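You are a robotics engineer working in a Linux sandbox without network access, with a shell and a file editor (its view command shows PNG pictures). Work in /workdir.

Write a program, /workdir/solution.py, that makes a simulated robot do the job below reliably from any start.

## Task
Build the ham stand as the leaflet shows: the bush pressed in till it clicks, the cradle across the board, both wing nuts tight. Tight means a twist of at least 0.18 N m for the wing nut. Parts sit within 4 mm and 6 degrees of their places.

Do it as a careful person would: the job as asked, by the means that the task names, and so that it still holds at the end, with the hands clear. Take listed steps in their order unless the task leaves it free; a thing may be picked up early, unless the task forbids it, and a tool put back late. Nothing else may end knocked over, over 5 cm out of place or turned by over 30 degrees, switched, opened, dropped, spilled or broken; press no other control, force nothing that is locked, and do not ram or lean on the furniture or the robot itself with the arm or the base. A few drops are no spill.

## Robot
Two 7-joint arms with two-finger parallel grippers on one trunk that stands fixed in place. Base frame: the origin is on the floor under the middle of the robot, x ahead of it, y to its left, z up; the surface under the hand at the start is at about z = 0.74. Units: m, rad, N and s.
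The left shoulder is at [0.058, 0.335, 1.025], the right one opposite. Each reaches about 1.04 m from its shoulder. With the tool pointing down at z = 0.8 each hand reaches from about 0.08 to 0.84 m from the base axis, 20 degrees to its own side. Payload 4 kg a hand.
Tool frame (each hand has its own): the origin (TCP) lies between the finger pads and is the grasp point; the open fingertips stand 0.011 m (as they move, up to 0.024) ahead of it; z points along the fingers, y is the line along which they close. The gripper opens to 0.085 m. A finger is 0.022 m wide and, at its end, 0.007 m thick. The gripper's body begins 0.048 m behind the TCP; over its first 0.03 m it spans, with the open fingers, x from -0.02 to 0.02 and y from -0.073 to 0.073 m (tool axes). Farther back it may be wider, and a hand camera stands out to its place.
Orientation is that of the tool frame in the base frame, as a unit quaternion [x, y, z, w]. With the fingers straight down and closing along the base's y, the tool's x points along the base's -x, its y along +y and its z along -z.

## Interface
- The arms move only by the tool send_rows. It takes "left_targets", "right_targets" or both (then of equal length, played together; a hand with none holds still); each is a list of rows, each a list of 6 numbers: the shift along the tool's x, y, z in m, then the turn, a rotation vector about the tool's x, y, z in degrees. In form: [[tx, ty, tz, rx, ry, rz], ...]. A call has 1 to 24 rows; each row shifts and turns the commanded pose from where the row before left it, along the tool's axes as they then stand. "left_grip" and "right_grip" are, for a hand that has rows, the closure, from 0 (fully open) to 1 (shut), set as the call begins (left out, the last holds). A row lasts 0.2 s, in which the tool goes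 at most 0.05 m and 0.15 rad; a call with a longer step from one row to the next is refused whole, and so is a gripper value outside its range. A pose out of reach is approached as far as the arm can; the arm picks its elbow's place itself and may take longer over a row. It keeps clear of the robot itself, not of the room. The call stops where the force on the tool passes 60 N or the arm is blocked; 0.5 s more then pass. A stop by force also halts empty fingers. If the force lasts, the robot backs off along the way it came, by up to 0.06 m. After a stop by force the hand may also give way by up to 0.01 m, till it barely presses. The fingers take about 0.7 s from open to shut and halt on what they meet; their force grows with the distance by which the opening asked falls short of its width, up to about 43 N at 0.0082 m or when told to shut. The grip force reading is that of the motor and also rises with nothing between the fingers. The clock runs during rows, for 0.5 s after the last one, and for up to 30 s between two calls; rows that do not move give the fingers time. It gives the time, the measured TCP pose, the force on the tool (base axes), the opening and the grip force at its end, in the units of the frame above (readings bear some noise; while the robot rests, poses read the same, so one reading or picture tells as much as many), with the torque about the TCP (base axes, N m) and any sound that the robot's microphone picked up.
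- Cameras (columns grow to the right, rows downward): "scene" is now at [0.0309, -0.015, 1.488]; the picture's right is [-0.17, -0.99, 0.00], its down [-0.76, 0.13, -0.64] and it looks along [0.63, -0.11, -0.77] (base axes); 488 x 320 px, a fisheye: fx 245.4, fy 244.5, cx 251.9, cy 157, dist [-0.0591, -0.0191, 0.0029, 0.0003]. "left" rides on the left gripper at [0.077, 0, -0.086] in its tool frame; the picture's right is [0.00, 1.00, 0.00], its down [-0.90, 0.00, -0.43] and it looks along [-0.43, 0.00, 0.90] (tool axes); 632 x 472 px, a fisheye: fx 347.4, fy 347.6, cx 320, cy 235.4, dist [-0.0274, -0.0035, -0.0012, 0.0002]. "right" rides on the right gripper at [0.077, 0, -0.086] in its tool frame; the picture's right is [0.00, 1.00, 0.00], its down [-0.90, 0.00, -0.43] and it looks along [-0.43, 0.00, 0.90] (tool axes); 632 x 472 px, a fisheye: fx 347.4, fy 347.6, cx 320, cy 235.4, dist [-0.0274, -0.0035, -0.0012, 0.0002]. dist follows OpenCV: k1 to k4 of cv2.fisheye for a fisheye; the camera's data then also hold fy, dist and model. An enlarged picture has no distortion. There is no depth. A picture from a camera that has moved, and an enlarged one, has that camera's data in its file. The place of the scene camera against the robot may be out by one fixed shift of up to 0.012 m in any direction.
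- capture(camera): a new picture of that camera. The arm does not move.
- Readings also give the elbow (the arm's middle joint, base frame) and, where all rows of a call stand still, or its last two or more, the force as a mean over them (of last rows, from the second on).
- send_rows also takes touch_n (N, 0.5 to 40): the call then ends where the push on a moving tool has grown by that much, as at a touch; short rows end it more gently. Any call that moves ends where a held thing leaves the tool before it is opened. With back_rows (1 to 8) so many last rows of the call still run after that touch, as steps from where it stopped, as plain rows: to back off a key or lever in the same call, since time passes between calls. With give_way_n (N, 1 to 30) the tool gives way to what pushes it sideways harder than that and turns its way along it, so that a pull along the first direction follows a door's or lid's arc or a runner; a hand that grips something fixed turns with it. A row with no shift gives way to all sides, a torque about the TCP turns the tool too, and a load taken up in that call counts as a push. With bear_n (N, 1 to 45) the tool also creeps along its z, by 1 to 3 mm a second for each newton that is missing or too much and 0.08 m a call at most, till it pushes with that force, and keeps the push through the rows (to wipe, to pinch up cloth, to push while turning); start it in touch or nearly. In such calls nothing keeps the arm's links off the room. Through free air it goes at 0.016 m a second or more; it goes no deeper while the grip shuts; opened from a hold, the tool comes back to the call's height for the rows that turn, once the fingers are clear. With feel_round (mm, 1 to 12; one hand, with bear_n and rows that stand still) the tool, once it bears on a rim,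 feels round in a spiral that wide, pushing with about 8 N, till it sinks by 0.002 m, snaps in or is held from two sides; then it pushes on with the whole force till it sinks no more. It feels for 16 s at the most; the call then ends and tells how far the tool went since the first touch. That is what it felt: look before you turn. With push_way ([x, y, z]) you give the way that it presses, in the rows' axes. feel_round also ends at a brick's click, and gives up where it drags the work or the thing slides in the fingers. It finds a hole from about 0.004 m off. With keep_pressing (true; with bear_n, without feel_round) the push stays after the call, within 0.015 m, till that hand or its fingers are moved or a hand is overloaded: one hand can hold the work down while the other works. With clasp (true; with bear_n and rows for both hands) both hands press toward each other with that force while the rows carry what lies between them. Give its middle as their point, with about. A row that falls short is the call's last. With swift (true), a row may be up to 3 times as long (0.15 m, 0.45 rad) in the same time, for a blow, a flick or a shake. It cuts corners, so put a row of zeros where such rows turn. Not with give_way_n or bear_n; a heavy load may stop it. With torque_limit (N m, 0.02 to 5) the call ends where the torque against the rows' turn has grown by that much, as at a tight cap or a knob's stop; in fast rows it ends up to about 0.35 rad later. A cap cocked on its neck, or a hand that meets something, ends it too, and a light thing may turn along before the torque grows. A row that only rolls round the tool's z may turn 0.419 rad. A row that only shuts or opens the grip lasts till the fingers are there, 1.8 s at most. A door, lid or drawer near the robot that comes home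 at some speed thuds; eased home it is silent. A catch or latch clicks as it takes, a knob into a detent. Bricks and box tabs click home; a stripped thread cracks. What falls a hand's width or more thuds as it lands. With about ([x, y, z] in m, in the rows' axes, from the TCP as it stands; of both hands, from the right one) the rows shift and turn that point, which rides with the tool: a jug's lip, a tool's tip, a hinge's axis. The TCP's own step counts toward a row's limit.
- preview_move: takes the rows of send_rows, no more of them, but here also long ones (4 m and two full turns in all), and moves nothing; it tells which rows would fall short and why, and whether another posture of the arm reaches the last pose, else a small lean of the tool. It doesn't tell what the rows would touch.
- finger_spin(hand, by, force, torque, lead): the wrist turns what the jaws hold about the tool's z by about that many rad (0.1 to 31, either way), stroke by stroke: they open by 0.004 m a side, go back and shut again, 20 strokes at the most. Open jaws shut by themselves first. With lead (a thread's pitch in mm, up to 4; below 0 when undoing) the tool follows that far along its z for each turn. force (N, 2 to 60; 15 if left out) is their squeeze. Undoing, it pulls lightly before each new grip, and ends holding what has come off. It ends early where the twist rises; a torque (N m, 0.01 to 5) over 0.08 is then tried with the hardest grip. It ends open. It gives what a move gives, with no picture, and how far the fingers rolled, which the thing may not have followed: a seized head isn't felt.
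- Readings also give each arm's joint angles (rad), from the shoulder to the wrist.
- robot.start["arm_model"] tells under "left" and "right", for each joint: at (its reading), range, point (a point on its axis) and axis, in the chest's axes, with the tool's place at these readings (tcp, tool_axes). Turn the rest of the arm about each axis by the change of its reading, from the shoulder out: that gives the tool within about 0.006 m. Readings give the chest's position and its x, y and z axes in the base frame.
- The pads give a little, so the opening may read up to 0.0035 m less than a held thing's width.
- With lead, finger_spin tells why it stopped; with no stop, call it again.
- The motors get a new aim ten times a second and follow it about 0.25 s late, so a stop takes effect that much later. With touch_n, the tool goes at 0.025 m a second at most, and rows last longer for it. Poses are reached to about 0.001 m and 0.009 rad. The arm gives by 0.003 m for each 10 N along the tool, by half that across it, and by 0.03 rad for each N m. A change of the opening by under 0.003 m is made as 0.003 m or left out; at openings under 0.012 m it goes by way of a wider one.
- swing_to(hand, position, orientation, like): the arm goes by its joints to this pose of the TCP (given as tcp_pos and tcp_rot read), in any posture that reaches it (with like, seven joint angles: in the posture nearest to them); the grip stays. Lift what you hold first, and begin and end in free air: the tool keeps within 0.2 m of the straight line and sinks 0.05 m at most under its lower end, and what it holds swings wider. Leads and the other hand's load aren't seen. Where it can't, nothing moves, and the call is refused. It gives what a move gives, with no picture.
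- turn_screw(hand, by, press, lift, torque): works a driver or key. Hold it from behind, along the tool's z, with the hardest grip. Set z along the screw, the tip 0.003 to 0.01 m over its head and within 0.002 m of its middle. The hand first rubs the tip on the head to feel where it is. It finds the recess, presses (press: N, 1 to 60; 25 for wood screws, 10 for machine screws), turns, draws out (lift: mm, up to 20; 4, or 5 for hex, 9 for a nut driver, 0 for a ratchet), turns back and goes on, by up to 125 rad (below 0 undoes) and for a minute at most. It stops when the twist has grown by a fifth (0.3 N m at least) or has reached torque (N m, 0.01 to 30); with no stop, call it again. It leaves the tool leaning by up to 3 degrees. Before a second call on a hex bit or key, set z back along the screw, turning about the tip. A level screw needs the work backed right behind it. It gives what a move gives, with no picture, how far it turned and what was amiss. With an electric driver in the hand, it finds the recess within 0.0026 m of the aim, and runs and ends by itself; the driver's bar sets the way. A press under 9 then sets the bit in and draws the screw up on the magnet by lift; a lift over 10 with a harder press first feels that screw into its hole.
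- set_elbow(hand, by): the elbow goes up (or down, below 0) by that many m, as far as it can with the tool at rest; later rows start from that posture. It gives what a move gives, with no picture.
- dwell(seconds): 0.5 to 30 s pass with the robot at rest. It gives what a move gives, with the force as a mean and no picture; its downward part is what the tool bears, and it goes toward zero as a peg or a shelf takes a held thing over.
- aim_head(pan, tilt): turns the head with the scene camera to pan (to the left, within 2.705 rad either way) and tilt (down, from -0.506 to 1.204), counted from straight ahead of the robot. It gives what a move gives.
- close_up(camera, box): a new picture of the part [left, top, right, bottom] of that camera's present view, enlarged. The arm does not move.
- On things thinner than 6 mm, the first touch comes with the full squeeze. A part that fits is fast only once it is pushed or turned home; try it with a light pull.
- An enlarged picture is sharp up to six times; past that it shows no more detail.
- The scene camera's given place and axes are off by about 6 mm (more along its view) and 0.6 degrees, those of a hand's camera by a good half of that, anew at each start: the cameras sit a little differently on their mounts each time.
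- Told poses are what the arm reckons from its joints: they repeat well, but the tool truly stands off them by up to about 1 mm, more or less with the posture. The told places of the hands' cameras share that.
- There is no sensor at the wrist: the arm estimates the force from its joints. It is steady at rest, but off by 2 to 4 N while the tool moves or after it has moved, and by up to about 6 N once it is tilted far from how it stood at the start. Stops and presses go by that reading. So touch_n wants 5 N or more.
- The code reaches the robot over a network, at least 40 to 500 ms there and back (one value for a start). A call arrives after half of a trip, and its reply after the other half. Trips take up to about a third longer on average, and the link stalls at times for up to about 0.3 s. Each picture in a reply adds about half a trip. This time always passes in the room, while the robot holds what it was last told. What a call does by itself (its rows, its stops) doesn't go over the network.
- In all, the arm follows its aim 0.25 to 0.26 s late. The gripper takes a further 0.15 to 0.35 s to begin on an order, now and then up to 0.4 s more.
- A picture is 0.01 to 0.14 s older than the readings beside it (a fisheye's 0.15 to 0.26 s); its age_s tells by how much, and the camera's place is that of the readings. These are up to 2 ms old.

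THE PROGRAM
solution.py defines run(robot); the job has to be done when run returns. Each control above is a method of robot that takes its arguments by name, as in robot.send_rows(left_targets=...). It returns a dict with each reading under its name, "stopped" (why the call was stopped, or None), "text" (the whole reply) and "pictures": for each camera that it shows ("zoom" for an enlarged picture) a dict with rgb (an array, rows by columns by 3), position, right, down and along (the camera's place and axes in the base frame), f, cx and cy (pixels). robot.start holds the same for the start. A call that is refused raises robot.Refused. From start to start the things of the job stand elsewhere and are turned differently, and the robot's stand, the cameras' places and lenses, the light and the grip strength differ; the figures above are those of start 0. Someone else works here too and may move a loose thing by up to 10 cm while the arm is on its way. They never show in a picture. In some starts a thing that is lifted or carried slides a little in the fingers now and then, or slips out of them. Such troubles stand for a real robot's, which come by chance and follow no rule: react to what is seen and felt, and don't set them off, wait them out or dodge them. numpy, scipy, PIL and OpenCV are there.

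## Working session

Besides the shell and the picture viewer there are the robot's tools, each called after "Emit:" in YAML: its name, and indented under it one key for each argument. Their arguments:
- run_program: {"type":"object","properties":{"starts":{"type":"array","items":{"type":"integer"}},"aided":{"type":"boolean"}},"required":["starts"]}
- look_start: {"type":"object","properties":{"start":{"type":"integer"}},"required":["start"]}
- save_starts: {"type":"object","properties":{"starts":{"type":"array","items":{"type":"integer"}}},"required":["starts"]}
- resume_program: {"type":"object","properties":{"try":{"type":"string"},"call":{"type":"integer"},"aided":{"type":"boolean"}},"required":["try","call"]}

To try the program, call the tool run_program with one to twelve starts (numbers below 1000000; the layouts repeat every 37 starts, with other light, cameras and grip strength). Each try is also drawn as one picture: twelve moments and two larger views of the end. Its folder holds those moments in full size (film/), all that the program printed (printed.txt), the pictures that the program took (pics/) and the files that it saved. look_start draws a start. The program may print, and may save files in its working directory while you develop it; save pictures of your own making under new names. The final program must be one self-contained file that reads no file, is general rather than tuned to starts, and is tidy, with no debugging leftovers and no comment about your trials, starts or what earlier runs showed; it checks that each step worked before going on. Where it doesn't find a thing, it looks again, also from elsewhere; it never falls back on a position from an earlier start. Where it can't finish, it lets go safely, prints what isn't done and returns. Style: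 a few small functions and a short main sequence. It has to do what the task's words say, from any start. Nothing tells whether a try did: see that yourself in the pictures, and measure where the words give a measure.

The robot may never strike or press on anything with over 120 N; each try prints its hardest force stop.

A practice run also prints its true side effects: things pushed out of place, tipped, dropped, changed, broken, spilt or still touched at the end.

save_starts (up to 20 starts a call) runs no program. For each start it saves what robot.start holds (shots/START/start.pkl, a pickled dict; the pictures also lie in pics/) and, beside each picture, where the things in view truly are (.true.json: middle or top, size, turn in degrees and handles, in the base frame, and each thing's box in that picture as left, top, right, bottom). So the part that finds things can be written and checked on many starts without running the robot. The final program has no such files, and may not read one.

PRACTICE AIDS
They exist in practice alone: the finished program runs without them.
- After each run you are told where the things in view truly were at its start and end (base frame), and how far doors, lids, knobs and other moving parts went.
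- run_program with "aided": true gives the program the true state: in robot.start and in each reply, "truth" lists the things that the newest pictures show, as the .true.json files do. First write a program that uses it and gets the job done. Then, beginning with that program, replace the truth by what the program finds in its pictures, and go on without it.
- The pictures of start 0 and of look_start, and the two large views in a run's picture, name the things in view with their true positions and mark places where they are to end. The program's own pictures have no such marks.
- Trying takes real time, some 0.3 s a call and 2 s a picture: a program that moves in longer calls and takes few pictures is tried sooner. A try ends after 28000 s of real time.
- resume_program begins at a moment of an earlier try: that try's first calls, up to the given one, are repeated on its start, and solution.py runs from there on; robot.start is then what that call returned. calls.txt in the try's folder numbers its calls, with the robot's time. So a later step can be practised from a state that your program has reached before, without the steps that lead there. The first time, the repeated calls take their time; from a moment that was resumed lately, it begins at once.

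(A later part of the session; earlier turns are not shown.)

```bash
cd /workdir && cat src/a_geom.py src/b_parts.py src/c_fit.py
```

```text
"""Builds the ham stand of the leaflet with two arms.

Every part is a small solid model. The hand cameras find a part by matching the model's edges,
once before it is taken and again in the fingers, and each fit is felt and then looked at.
Lengths are metres, except in the part drawings, which are millimetres.
"""
import heapq
from collections import namedtuple
from functools import cached_property, lru_cache
from itertools import product

import cv2
import numpy as np
from scipy import ndimage
from scipy.spatial.transform import Rotation

MM = 0.001
UP = np.array([0.0, 0.0, 1.0])
inv, norm = np.linalg.inv, np.linalg.norm


# ---------------------------------------------------------------- poses

def shift(x=0.0, y=0.0, z=0.0):
    T = np.eye(4)
    T[:3, 3] = x, y, z
    return T


def turn(axis, degrees):
    """A rotation about 'x', 'y', 'z' or a vector."""
    axis = np.eye(3)["xyz".index(axis)] if isinstance(axis, str) else axis / norm(axis)
    return twist(np.r_[0, 0, 0, axis * np.radians(degrees)])


def twist(six):
    T = shift(*six[:3])
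    T[:3, :3] = cv2.Rodrigues(np.array(six[3:], float))[0]
    return T


def untwist(T):
    return np.r_[T[:3, 3], Rotation.from_matrix(T[:3, :3]).as_rotvec()]


def carry(T, points):
    """Points moved by a pose, or by each of several poses."""
    return np.asarray(points) @ np.swapaxes(T[..., :3, :3], -1, -2) + (spot(T)[:, None] if T.ndim > 2 else spot(T))


def spot(T):
    return T[..., :3, 3]


def at(point, T):
    """The orientation of T at another point."""
    moved = T.copy()
    moved[:3, 3] = point
    return moved


def raised(T, height):
    return shift(z=height) @ T


def angle(a, b):
    return np.degrees(np.arccos(np.clip(a @ b / norm(a) / norm(b), -1, 1)))


def swivel(A, B):
    """The angle between two orientations, in degrees."""
    return np.degrees(np.arccos(np.clip((np.sum(A[:3, :3] * B[:3, :3]) - 1) / 2, -1, 1)))


def between(A, B, part):
    return at(spot(A) + part * (spot(B) - spot(A)), A @ twist(part * untwist(inv(A) @ B)))


def levelled(T, rest):
    """The orientation nearest to T's in which a thing lies the same way up as in a rest."""
    up = T[:3, :3] @ rest[2, :3]
    return at(spot(T), turn(np.cross(up, UP) + 1e-12, angle(up, UP)) @ T)


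def thinned(rows, count):
    return rows[np.linspace(0, len(rows) - 1, count).astype(int)]


def heading(vector):
    return np.degrees(np.arctan2(vector[1], vector[0]))


# ---------------------------------------------------------------- solids

class Prism:
    """A convex outline drawn out along an axis, added to a solid or cut from it."""

    def __init__(self, outline, low, high, axis="z", cut=False, taper=1.0):
        outline = np.array(outline, float)
        middle = outline.mean(0)
        order = {"z": [0, 1, 2], "x": [2, 0, 1], "y": [0, 2, 1]}[axis]
        ends = [(outline, low), (middle + (outline - middle) * taper, high)]
        self.rings = [np.c_[ring, np.full(len(ring), level)][:, order] * MM for ring, level in ends]
        a, b = self.rings
        along = np.eye(3)["xyz".index(axis)]
        normals = np.vstack([np.cross(np.roll(a, -1, 0) - a, b - a), along, along])
        anchors = np.vstack([a, a[0], b[0]])
        outward = np.sign(np.sum(normals * (anchors - np.vstack([a, b]).mean(0)), 1))
        self.normals = normals * (outward / norm(normals, axis=1))[:, None]
        self.offsets = np.sum(self.normals * anchors, 1)
        self.bounds = np.vstack([a, b]).min(0), np.vstack([a, b]).max(0)
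        self.cut = cut

    def holds(self, points):
        near = np.all((points >= self.bounds[0]) & (points <= self.bounds[1]), 1)
        near[near] = np.all(points[near] @ self.normals.T <= self.offsets, 1)
        return near

    def lines(self):
        """Each edge as its two ends and, where it only is a facet of a round face, that face's normal."""
        a, b = self.rings
        for i in range(len(a)):
            yield a[i - 1], a[i], np.zeros(3)
            yield b[i - 1], b[i], np.zeros(3)
            before, after = self.normals[(i - 1) % len(a)], self.normals[i]
            yield a[i], b[i], (before + after) / 2 if angle(before, after) < 20 else np.zeros(3)


def box(x, y, low, high, middle=(0, 0), corner=0, **more):
    arc = np.radians(np.linspace(0, 90, 7) if corner else [45])
    outline = [(middle[0] + sx * (x / 2 - corner) + corner * np.cos(a + k * np.pi / 2),
                middle[1] + sy * (y / 2 - corner) + corner * np.sin(a + k * np.pi / 2))
               for k, (sx, sy) in enumerate([(1, 1), (-1, 1), (-1, -1), (1, -1)]) for a in arc]
    return Prism(outline, low, high, **more)


def rod(diameter, low, high, middle=(0, 0), **more):
    a = np.radians(np.arange(0, 360, 12))
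    return Prism(np.c_[np.cos(a), np.sin(a)] * diameter / 2 + middle, low, high, **more)


def bore(diameter, mouth, low, high):
    """A hole with both mouths chamfered."""
    depth = (mouth - diameter) / 2
    return [rod(diameter, low - 1, high + 1, cut=True),
            rod(mouth, high + 0.01, high - depth, cut=True, taper=diameter / mouth),
            rod(mouth, low - 0.01, low + depth, cut=True, taper=diameter / mouth)]


def mirrored(outline):
    return [outline, [(-a, b) for a, b in outline]]


class Solid:
    """Prisms joined and cut in their order, with points strewn along the edges that result.

    The edges of a rounded solid only show where they are its outline.
    """

    def __init__(self, prisms, spacing, rounded=False):
        self.prisms, self.rounded = prisms, rounded
        rows = []
        for prism in prisms:
            for a, b, normal in prism.lines():
                count = max(1, round(norm(b - a) / (spacing * MM)))
                rows += [(a + (b - a) * (i + 0.5) / count, (b - a) / norm(b - a), normal) for i in range(count)]
        points, tangents, normals = (np.array(column) for column in zip(*rows))
        u = np.cross(tangents, [0.31, 0.53, 0.79])
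        u /= norm(u, axis=1)[:, None]
        ring = np.radians(np.arange(2, 360, 5))[:, None, None]
        around = points + 0.1 * MM * (np.cos(ring) * u + np.sin(ring) * np.cross(tangents, u))
        filled = self.holds(around).sum(0)
        on_skin = (filled > 4) & (filled < 68)
        keep = on_skin & (normals.any(1) | (np.abs(filled - 36) > 7))
        self.points, self.tangents, self.normals = points[keep], tangents[keep], normals[keep]
        self.low, self.high = self.points.min(0), self.points.max(0)
        self.middle, self.size = (self.low + self.high) / 2, norm(self.high - self.low)

    def holds(self, points):
        flat = points.reshape(-1, 3)
        inside = np.zeros(len(flat), bool)
        for prism in self.prisms:
            inside[prism.holds(flat)] = not prism.cut
        return inside.reshape(points.shape[:-1])

    @cached_property
    def skin(self):
        return self.strewn(max(1.5 * MM, self.size / 200))

    def strewn(self, step):
        """Points all over the surface, at most a step apart."""
        ticks = [np.linspace(a + 1e-5, b - 1e-5, int((b - a) / step) + 2) for a, b in zip(self.low, self.high)]
        grid = np.stack(np.meshgrid(*ticks, indexing="ij"), -1)
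        inside = self.holds(grid)
        return np.vstack([grid[inside & ~ndimage.binary_erosion(inside)], self.points])

    def hides(self, points, eye):
        """Which points the solid hides from the eye, all in its own frame."""
        way = (eye - points) / norm(eye - points, axis=1)[:, None]
        with np.errstate(divide="ignore", invalid="ignore"):
            ends = np.sort([(self.low - points) / way, (self.high - points) / way], 0)
        first, last = np.maximum(ends[0].max(1), 0), np.minimum(ends[1].min(1), norm(eye - points, axis=1))
        hidden = first < last
        steps = first[hidden] + 0.5 * MM + np.linspace(0, 1, 40)[:, None] ** 1.5 * (last - first)[hidden]
        hidden[hidden] = self.holds(points[hidden] + steps[..., None] * way[hidden]).any(0)
        return hidden

    def seen_from(self, eye):
        """The points and tangents of the edges and outlines that show from the eye, in its own frame."""
        way = (eye - self.points) / norm(eye - self.points, axis=1)[:, None]
        across = norm(np.cross(way, self.tangents), axis=1)
        keep = (np.abs(np.sum(way * self.normals, 1)) <= 0.105 * across) & (across > 0.3)
        if self.rounded:
            keep &= self.normals.any(1) | ~self.holds(self.points - 0.5 * MM * way)
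        keep[keep] = ~self.hides(self.points[keep] + 0.15 * MM * self.normals[keep], eye)
        return self.points[keep], self.tangents[keep]


# ---------------------------------------------------------------- the gripper's shape

def fingertip(width):
    """How far the fingertips stand ahead of the TCP at an opening."""
    return -0.033 + np.sqrt(0.057 ** 2 - (width / 2 - 0.006) ** 2)


@lru_cache(None)
def fingers(opening):
    """The fingers' outer bounds, in the tool frame, at an opening in millimetres."""
    tip, inner = fingertip(opening * MM) / MM, opening / 2
    pads = [box(22, thick, low, high, (0, side * (inner + thick / 2)))
            for thick, low, high in ((7, tip - 10, tip), (15, tip - 38, tip - 10)) for side in (1, -1)]
    link = [(inner, tip - 38), (inner + 22, tip - 38), (inner + 36, -60), (0.3 * inner + 4, -60)]
    return Solid(pads + [Prism(outline, -19, 19, "x") for outline in mirrored(link)], 4)


def pad_sides(opening):
    """The narrow sides of the two pads that face the hand's camera."""
    tip, inner = fingertip(opening * MM) / MM, opening / 2 + 1.64 - 0.0057 * opening
    return Solid([box(0.4, 4.94, tip - 38.7, tip - 5.25, (10.8, side * (inner + 2.47))) for side in (1, -1)], 1)


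PALM = Solid([box(40, 146, -78, -56)], 30)
BODY = Solid([box(40, 146, -78, -48), rod(76, -140, -78), rod(94, -360, -140), box(55, 30, -120, -80, (67.5, 0)),
              box(50, 100, -175, -145, (55, 0))], 30)
BODY_SKIN = BODY.points[::3]


# ---------------------------------------------------------------- the parts

FIRM = [(0, 8), (0, 14)]
FINE = [(side, bite) for side in (-6, 0, 6) for bite in (2.5, 4.5, 7, 11)]
STANDING, UPSIDE_DOWN = np.eye(4), turn("x", 180)
ON_SIDE, ON_BACK, ON_FRONT = turn("x", 90), turn("y", -90), turn("y", 90)


class Kind:
    """A sort of thing: its shape, the turns that leave it the same, the ways it can lie and be pinched.

    A pinch is a point, the line along which the jaws close, the width there and how little it is liked.
    A hold is where that point comes on the pads: how far to the side and how far behind the tips.
    The depth is how far the part slides to reach its seat, and the lean how far the hand may well tilt for that.
    """

    def __init__(self, name, tint, prisms, spacing, fold=2, flips=False, rests=(STANDING,), pinches=(), holds=FINE,
                 depth=0, rise=20, lean=30, rounded=False, threaded=False):
        self.name, self.tint, self.solid, self.lean = name, tint, Solid(prisms, spacing, rounded), lean
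        self.pinches, self.holds, self.depth, self.fold, self.flips = pinches, holds, depth * MM, fold, flips
        self.rise = self.depth + rise * MM
        flip = shift(*self.solid.middle) @ UPSIDE_DOWN @ shift(*-self.solid.middle)
        self.twins = np.array([turn("z", 360 * k / fold) @ side for k in range(fold)
                               for side in [STANDING, flip][:1 + flips]])
        self.rests = [self.laid(rest) for rest in rests]
        self.seatings = np.array([turn("z", yaw) for yaw in range(0, 360, 30)]) if threaded else self.twins

    def laid(self, rest):
        """The pose in which the part lies that way round with its middle over the origin."""
        x, y, _ = carry(rest, self.solid.middle)
        return shift(-x, -y, -carry(rest, self.solid.points)[:, 2].min()) @ rest

    def lays(self, step):
        """For each rest, every way to lie in it over the origin, turned in steps of so many degrees."""
        spans = [360 / self.fold if abs(rest[2, 2]) > 0.9 else 180 if self.flips else 360 for rest in self.rests]
        return [np.array([turn("z", yaw) @ rest for yaw in np.arange(0, span, step)]) for rest, span in zip(self.rests, spans)]

    def levelled(self, T):
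        """The poses nearest to T in which the part lies in each of its rests, its middle kept; the nearest first."""
        poses = [levelled(T @ shift(*self.solid.middle), rest @ twin) @ shift(*-self.solid.middle)
                 for rest, twin in product(self.rests, self.twins)]
        return sorted(poses, key=lambda pose: swivel(pose, T))

    def lookalikes(self, T):
        """The pose and those, rocked, turned over or end for end, in which the part could lie there as well."""
        poses = [T]
        for flip in (STANDING, turn("x", 180), turn("y", 180), turn("z", 180)):
            turned = T @ shift(*self.solid.middle) @ flip @ shift(*-self.solid.middle)
            for other in self.levelled(turned):
                if swivel(other, turned) < 40 and all(self.skew(other, pose) > 12 for pose in poses):
                    poses.append(other)
        return poses

    def top(self, T):
        """Some points on the faces that lie uppermost in a pose."""
        points = carry(T, thinned(self.solid.skin[:-len(self.solid.points)], 300))
        return thinned(points[~self.solid.holds(carry(inv(T), points + 2 * MM * UP))
                              & (points[:, 2] > points[:, 2].min() + MM)], 24)

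    def skew(self, A, B):
        """The angle between two poses of the part, as far as it shows."""
        return angle(A[:3, 2], B[:3, 2]) if self.fold > 2 and not self.flips else min(swivel(A @ S, B) for S in self.twins)

    @cached_property
    def grips(self):
        """The ways to hold the part: tool poses in its frame, the widths held and how little each is liked."""
        found, points = [], self.solid.strewn(4 * MM)
        for point, line, width, dislike in self.pinches:
            line = np.array(line) / norm(line)
            square = Rotation.align_vectors([line], [[0, 1, 0]])[0].as_rotvec()
            for roll, flip, (side, bite) in product(range(0, 360, 15), (0, 180), self.holds):
                G = shift(*np.array(point) * MM) @ twist(np.r_[0, 0, 0, square]) @ turn("y", roll) @ turn("z", flip)
                G = G @ shift(side * MM, 0, bite * MM - fingertip(width * MM))
                if pinchable(carry(inv(G), points), width):
                    found.append((G, width, dislike + abs(side) / 12 + 3 / bite))
        return [np.array(column) for column in zip(*found)]


def opening_for(width):
    return min(width + 9, 85)


def pinchable(points, width):
    """Whether both pads meet some points, given in the tool frame, at a width at which nothing else does."""
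    aside, behind = 11 - np.abs(points[:, 0]) / MM, (fingertip(width * MM) - points[:, 2]) / MM
    held = points[(aside > 0) & (behind > 4) & (aside + behind > 7), 1] / MM
    return min(held.max(initial=0), -held.min(initial=0)) > width / 2 - 1.2 and not any(
        shape.holds(points).any() for shape in (fingers(width + 1), fingers(opening_for(width)), BODY))
< truncated lines 336-367 >
...(0, 0, 9), Y, 50, 0), ((20, 0, 17), Y, 50, 1)], depth=76)
SLEEVE = Kind("sleeve", STEEL, [rod(15, 0, 30), *bore(6.9, 8.6, 0, 30)], 1.5, fold=12, flips=True, rests=(STANDING, ON_SIDE),
              pinches=[((0, 0, 22), X, 15, 0), ((0, 0, 15), X, 15, 0.5), ((4.5, 0, 15), Z, 30, 2)], depth=50)
BAR = Kind("bar", STEEL, [box(120, 22, 0, 8)] + [rod(7.8, -0.01, 8.01, (x, 0), cut=True) for x in (-45, 45)], 2, flips=True,
           pinches=[((0, 0, 4), Y, 22, 0)], depth=20)
NUT = Kind("wing nut", BRASS, [rod(15, 0, 11)] + [Prism(wing, -1.9, 1.9, axis="y") for wing in mirrored(WING)]
           + bore(6.6, 8.4, 0, 11), 1, rests=[STANDING] + [ON_SIDE @ turn("z", roll) for roll in (17, 0, -17)],
           pinches=[((0, 0, 8), Y, 15, 0), ((0, 0, 9), Z, 19, 2), ((0, 4.5, 5.5), Z, 11, 2)]
           + [((0, 0, 15), (1, y, 0), 37, 1) for y in (0.3, 0, -0.3)],
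           holds=list(product((-7, 0, 7), (2.5, 5, 8.2))), depth=6.2, rise=26, lean=60, threaded=True)
BATTENS = {BRACE: Kind("battens", WOOD, [box(72, 6, 0, 8, (0, y)) for y in (-17, 17)], 3),
           BAR: Kind("battens", WOOD, [box(6, 30, 0, 8, (x, 0)) for x in (-24, 24)], 3)}


# ---------------------------------------------------------------- pictures

def sectors(directions):
    """Which of eight ways each line runs."""
    return np.round(np.arctan2(directions[:, 1], directions[:, 0]) * 8 / np.pi).astype(int) % 8


def edge_layers(dx, dy):
    """Where a picture with these gradients has a crisp edge (0 to 1), for each of the eight ways."""
    xx, xy, yy = (np.einsum("ijk,ijk->ij", a, b) for a, b in ((dx, dx), (dx, dy), (dy, dy)))
    ways = np.arange(8, dtype=np.float32) * np.pi / 8
    along = [np.sqrt(np.abs(xx * c * c + xy * (2 * c * s) + yy * s * s)) for c, s in zip(np.cos(ways), np.sin(ways))]
    slopes = [np.maximum(along[k - 4] - along[k], 0) for k in range(8)]
    crisp = [np.maximum(slope - 0.7 * cv2.blur(slope, (7, 7)), 0) for slope in slopes]
    return [cv2.dilate(slope / (slope + 0.2), np.ones((3, 3), np.uint8)) for slope in crisp]


def hidden(points, eye, shapes):
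    """Which points are hidden from the eye by some solids at their poses."""
    gone = np.zeros(len(points), bool)
    for solid, T in shapes:
        gone[~gone] = solid.hides(carry(inv(T), points[~gone]), carry(inv(T), eye))
    return gone


class View:
    """An enlarged picture, with the pose of its camera and the solids that may stand in the way."""

    def __init__(self, picture, pose, blockers=()):
        self.rgb, self.f = picture["rgb"], picture["f"]
        self.centre = np.array([picture["cx"], picture["cy"]])
        self.pose, self.blockers = pose, list(blockers)
        self.tone = cv2.GaussianBlur(np.sqrt(self.rgb.astype(np.float32) + 8), (0, 0), 1.0)

    @lru_cache(12)
    def layers(self, shrink):
        """The edges of each direction in a shrunken copy."""
        dy, dx = np.gradient(cv2.resize(self.tone, None, fx=shrink, fy=shrink, interpolation=cv2.INTER_AREA), axis=(0, 1))
        return np.array([cv2.blur(layer, (3, 3)) for layer in edge_layers(dx, dy)])

    def pixels(self, points):
        local = carry(inv(self.pose), points)
        return self.f * local[..., :2] / np.maximum(local[..., 2:], 0.01) + self.centre

    def shows(self, pixels, margin=3):
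        return np.all((pixels > margin) & (pixels < np.array(self.rgb.shape[1::-1]) - 1 - margin), -1)

    def sample(self, image, pixels):
        pixels = pixels.astype(np.float32)
        return cv2.remap(image, pixels[..., 0], pixels[..., 1], cv2.INTER_LINEAR, borderMode=cv2.BORDER_REPLICATE)

    def tint(self, kind, T):
        """How well the top of a thing at a pose shows in its own tint (0 to 1)."""
        points = kind.top(T)
        shown = self.shows(self.pixels(points)) & ~hidden(points, spot(self.pose), self.blockers)
        return np.mean(shown * tinted(self.sample(self.tone, self.pixels(points)[None]), kind.tint))

    def cover(self, shapes):
        """The part of the picture that some solids take up (0 or 1)."""
        mask = np.zeros(self.rgb.shape[:2], np.float32)
        for solid, T in shapes:
            pixels = self.pixels(carry(T, solid.skin))
            mask[tuple(pixels[self.shows(pixels)].astype(int).T[::-1])] = 1
        return cv2.morphologyEx(mask, cv2.MORPH_CLOSE, np.ones((5, 5), np.uint8))

    def scale(self, point):
        """Pixels to the metre at a point."""
        return self.f / max(carry(inv(self.pose), point)[2], 0.01)


class Edges:
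    """The edges of a solid that a view should show, and the picture's contrast across each."""

    def __init__(self, view, solid, T):
        eye = spot(view.pose)
        points, tangents = solid.seen_from(carry(inv(T), eye))
        keep = view.shows(view.pixels(carry(T, points)))
        self.framed = keep.sum()
        others = [(shape, place) for shape, place in view.blockers
                  if shape is not solid or norm(spot(place) - spot(T)) > solid.size / 4]
        keep[keep] = ~hidden(carry(T, points[keep]), eye, others)
        self.view, self.points = view, points[keep]
        self.scale = view.scale(carry(T, self.points.mean(0) if keep.any() else solid.middle))
        self.origin = view.pixels(carry(T, self.points))
        along = view.pixels(carry(T, self.points + tangents[keep] * MM)) - self.origin
        along /= norm(along, axis=1)[:, None] + 1e-9
        self.across = np.c_[-along[:, 1], along[:, 0]]
        span = min(int(1.5 * MM * self.scale), 50) + 6
        self.steps = np.arange(-span, span + 1.0)
        self.contrast = self.profile(along) if len(self.points) else np.zeros((0, len(self.steps)))

    def profile(self, along):
        grid = self.origin[:, None] + self.across[:, None] * self.steps[:, None]
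        tone = sum(self.view.sample(self.view.tone, grid + k * along[:, None]) for k in (-2, 0, 2)) / 3
        slope = norm(np.gradient(tone, axis=1), axis=2)
        crisp = np.maximum(slope - cv2.blur(slope, (11, 1)), 0)
        return crisp / (crisp + 0.25)

    def scores(self, poses, cell):
        """Roughly how well the picture has the edges where each of many poses puts them."""
        if not len(self.points):
            return np.zeros(len(poses))
        shrink = min(1, 2 ** (np.round(-2 * np.log2(cell * self.scale)) / 2))
        layers = self.view.layers(shrink)
        points, across = thinned(self.points, 100), thinned(self.across, 100)
        pixels = self.view.pixels(carry(poses.astype(np.float32), points.astype(np.float32)))
        column, row = np.clip((pixels + 0.5) * shrink, 0, np.array(layers.shape[:0:-1]) - 1).astype(int).T
        return layers[sectors(across[:, ::-1] * [1, -1])[:, None], row, column].mean(0)

    def offsets(self, T):
        return np.sum((self.view.pixels(carry(T, self.points)) - self.origin) * self.across, 1)

    def pulls(self, T, width):
        """How far each edge wants to go (m), how surely, and how a shift and turn of T would move it."""
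        gaps = self.steps - self.offsets(T)[:, None]
        weight = self.contrast ** 3 * np.exp(-0.5 * (gaps / max(width * self.scale, 1.3)) ** 2)
        total = weight.sum(1) + 1e-9
        world = carry(T, self.points)
        local = carry(inv(self.view.pose), world)
        slope = np.c_[self.across, -np.sum(self.across * local[:, :2], 1) / local[:, 2]] / local[:, 2:]
        slope = slope @ self.view.pose[:3, :3].T * self.view.f / self.scale
        return ((weight * gaps).sum(1) / total / self.scale, total / (total + 0.1),
                np.c_[slope, np.cross(world - spot(T), slope)])

    def found(self, T, width=0.3 * MM):
        """For each edge, how clearly the picture has it where T puts it (0 to 1)."""
        near = np.abs(self.steps - self.offsets(T)[:, None]) <= max(width * self.scale, 1.0)
        return np.minimum((self.contrast * near).max(1, initial=0) * 2, 1)


def freedom(mm, degrees, axes=np.eye(4), pivot=np.zeros(3)):
    """The stiffness that ties a fit to its first guess: its play along some axes, and about them at a pivot."""
    play = np.r_[np.broadcast_to(mm, 3) * MM, np.radians(np.broadcast_to(degrees, 3))]
    lever = np.eye(6)
    lever[:3, 3:] = np.cross(pivot, np.eye(3))
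    lever = np.kron(np.eye(2), axes[:3, :3].T) @ lever
    return lever.T @ np.diag(play ** -2.0) @ lever


Fit = namedtuple("Fit", "pose match evidence")


def nudged(T, six):
    return at(spot(T) + six[:3], twist(six) @ T)


def sweep(edges, guess, tie, seed):
    """The likeliest pose within the play of a tie, found by trying many, ever closer round the best."""
    spread, dice, best = np.linalg.cholesky(inv(tie)), np.random.default_rng(seed), np.zeros((1, 6))
    for scatter, cell, count in ((1, 0.8 * MM, 2500), (0.3, 0.45 * MM, 1200), (0.12, 0.25 * MM, 600)):
        tries = best[dice.integers(len(best), size=count)] + scatter * dice.standard_normal((count, 6))
        moves = tries @ spread.T
        poses = np.tile(guess, (count, 1, 1))
        poses[:, :3, :3] = Rotation.from_rotvec(moves[:, 3:]).as_matrix() @ guess[:3, :3]
        poses[:, :3, 3] += moves[:, :3]
        scores = np.mean([e.scores(poses, cell) for e in edges], 0) - 0.002 * np.sum(tries ** 2, 1)
        best = tries[np.argsort(-scores)[:25]]
    return poses[scores.argmax()]


def refine(edges, T, guess, tie):
    for width in np.geomspace(0.6 * MM, 0.15 * MM, 8):
        stiffness, force = tie.copy(), -tie @ np.r_[spot(T) - spot(guess), untwist(T @ inv(guess))[3:]]
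        for e in edges:
            gap, sure, lever = e.pulls(T, width)
            weight = sure * 12 / max(len(gap), 40) / max(width / 2, 0.15 * MM, 0.5 / e.scale) ** 2
            stiffness += lever.T @ (lever * weight[:, None])
            force += lever.T @ (weight * gap)
        T = nudged(T, np.linalg.solve(stiffness, force))
    found = np.concatenate([e.found(T) for e in edges])
    return Fit(T, found.sum() / max(len(found), 25, 0.25 * sum(e.framed for e in edges)), np.sum(found - 0.4))


def fit(views, solid, guess, tie, tries=3):
    """Slides a solid (or one for each view) till its edges lie on the pictures'.

    Gives its pose, the share of its edges that are found, and how much speaks for it in all.
    """
    def edges(T):
        return [Edges(view, shape, T) for view, shape in zip(views, solid if isinstance(solid, list) else [solid] * 2)]

    first = edges(guess)
    starts = [sweep(first, guess, tie, seed) for seed in range(tries)]
    return max((refine(edges(T), T, guess, tie) for T in starts), key=lambda found: found.evidence)


# ---------------------------------------------------------------- searching a picture

class Chart:
    """A view seen from straight above, as level slices that tell where it has edges of each direction, or a tint."""

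    def __init__(self, view, centre, half, cell):
        self.view, self.centre, self.cell, self.count = view, centre, cell, int(half / cell)
        ticks = np.arange(-self.count, self.count + 1) * cell
        self.grid = centre + np.stack(np.meshgrid(ticks, ticks, 0, indexing="ij"), -1)[:, :, 0]
        self.tone = cv2.GaussianBlur(view.tone, (0, 0), max(0.5 * cell * view.scale(centre), 0.5))

    @lru_cache(20)
    def slice(self, level):
        """The tones at a level, and the edges of each direction."""
        pixels = self.view.pixels(self.grid + level * 2 * self.cell * UP)
        tone, shown = self.view.sample(self.tone, pixels), self.view.shows(pixels)[..., None]
        return tone, edge_layers(*(slope * shown for slope in np.gradient(tone, axis=(0, 1))))

    def marks(self, kind, T):
        """The row, column, level and layer of 90 edges of a thing (layers 0 to 7) and 24 spots on its top (layer 8)."""
        eye = spot(self.view.pose) - self.centre
        points, tangents = (thinned(column, 90) for column in kind.solid.seen_from(carry(inv(T), eye)))
        points, tangents = carry(T, points), tangents @ T[:3, :3].T
        tangents -= (points - eye) * tangents[:, 2:] / (points - eye)[:, 2:]
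        cells = np.round(np.vstack([points, kind.top(T)]) / self.cell / [1, 1, 2]).astype(int)
        return np.c_[cells, np.r_[sectors(tangents), [8] * 24]]

    def scores(self, kind, poses, margin):
        """How well a kind's edges and tint match for each shift of each pose over the chart, short of a margin."""
        size = 2 * (self.count - margin) + 1
        marks = np.array([self.marks(kind, T) for T in poses]) + [margin, margin, 0, 0]
        sums = np.zeros((len(poses), 2, size, size), np.float32)
        for level in np.unique(marks[..., 2]):
            tone, edges = self.slice(level)
            layers = [*edges, tinted(tone, kind.tint)]
            for n, m in np.argwhere(marks[..., 2] == level):
                i, j, _, layer = marks[n, m]
                sums[n, layer // 8] += layers[layer][i:i + size, j:j + size]
        return (edges / 90 * (0.5 + tints / 48) for edges, tints in sums)

    def search(self, kind, poses, count, cover):
        """The likeliest places on the chart, off a cover, for a thing in any of some poses over the origin."""
        margin = int(norm(carry(poses, kind.solid.points)[..., :2], axis=2).max() / self.cell) + 2
        peaks, chosen, places = [], [], self.grid[margin:-margin, margin:-margin]
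        free = 1 - 0.7 * self.view.sample(cover, self.view.pixels(places + carry(poses[0], kind.solid.middle)))
        for T, scores in zip(poses, self.scores(kind, poses, margin)):
            scores *= free
            tops = np.argwhere(scores == cv2.dilate(scores, np.ones((13, 13), np.uint8)))
            for i, j in tops[np.argsort(-scores[tuple(tops.T)])[:count]]:
                peaks.append((scores[i, j], shift(*places[i, j]) @ T))
        for _, T in sorted(peaks, key=lambda peak: -peak[0]):
            middle = carry(T, kind.solid.middle)
            if len(chosen) < count and all(norm(middle - carry(C, kind.solid.middle)) > 6 * self.cell or kind.skew(T, C) > 25
                                           for C in chosen):
                chosen.append(T)
        return chosen


def tinted(tone, tint):
    """How well tones keep to a tint (0 to 1): to bounds on the logarithms of red and of blue over green."""
    hue = 2 * np.log(tone[..., ::2] / tone[..., 1:2])
    return np.clip(1 + np.minimum(hue - np.float32(tint[::2]), np.float32(tint[1::2]) - hue).min(-1) / 0.08, 0, 1)


def spy(chart, kind, lays, count, play, known=()):
    """The best sightings of a kind on a chart, off some known solids, as their worth (0 to 1) and pose, the best first."""
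    view, sightings = chart.view, []
    for guess in [guess for poses in lays for guess in chart.search(kind, poses, count, view.cover(known))]:
        T, match, _ = fit([view], kind.solid, guess, freedom(play, (1, 1, 3), pivot=guess[:3, :3] @ kind.solid.middle), 1)
        sightings.append((match * (0.5 + 0.5 * view.tint(kind, T)), T))
    return sorted(sightings, key=lambda sighting: -sighting[0])
```

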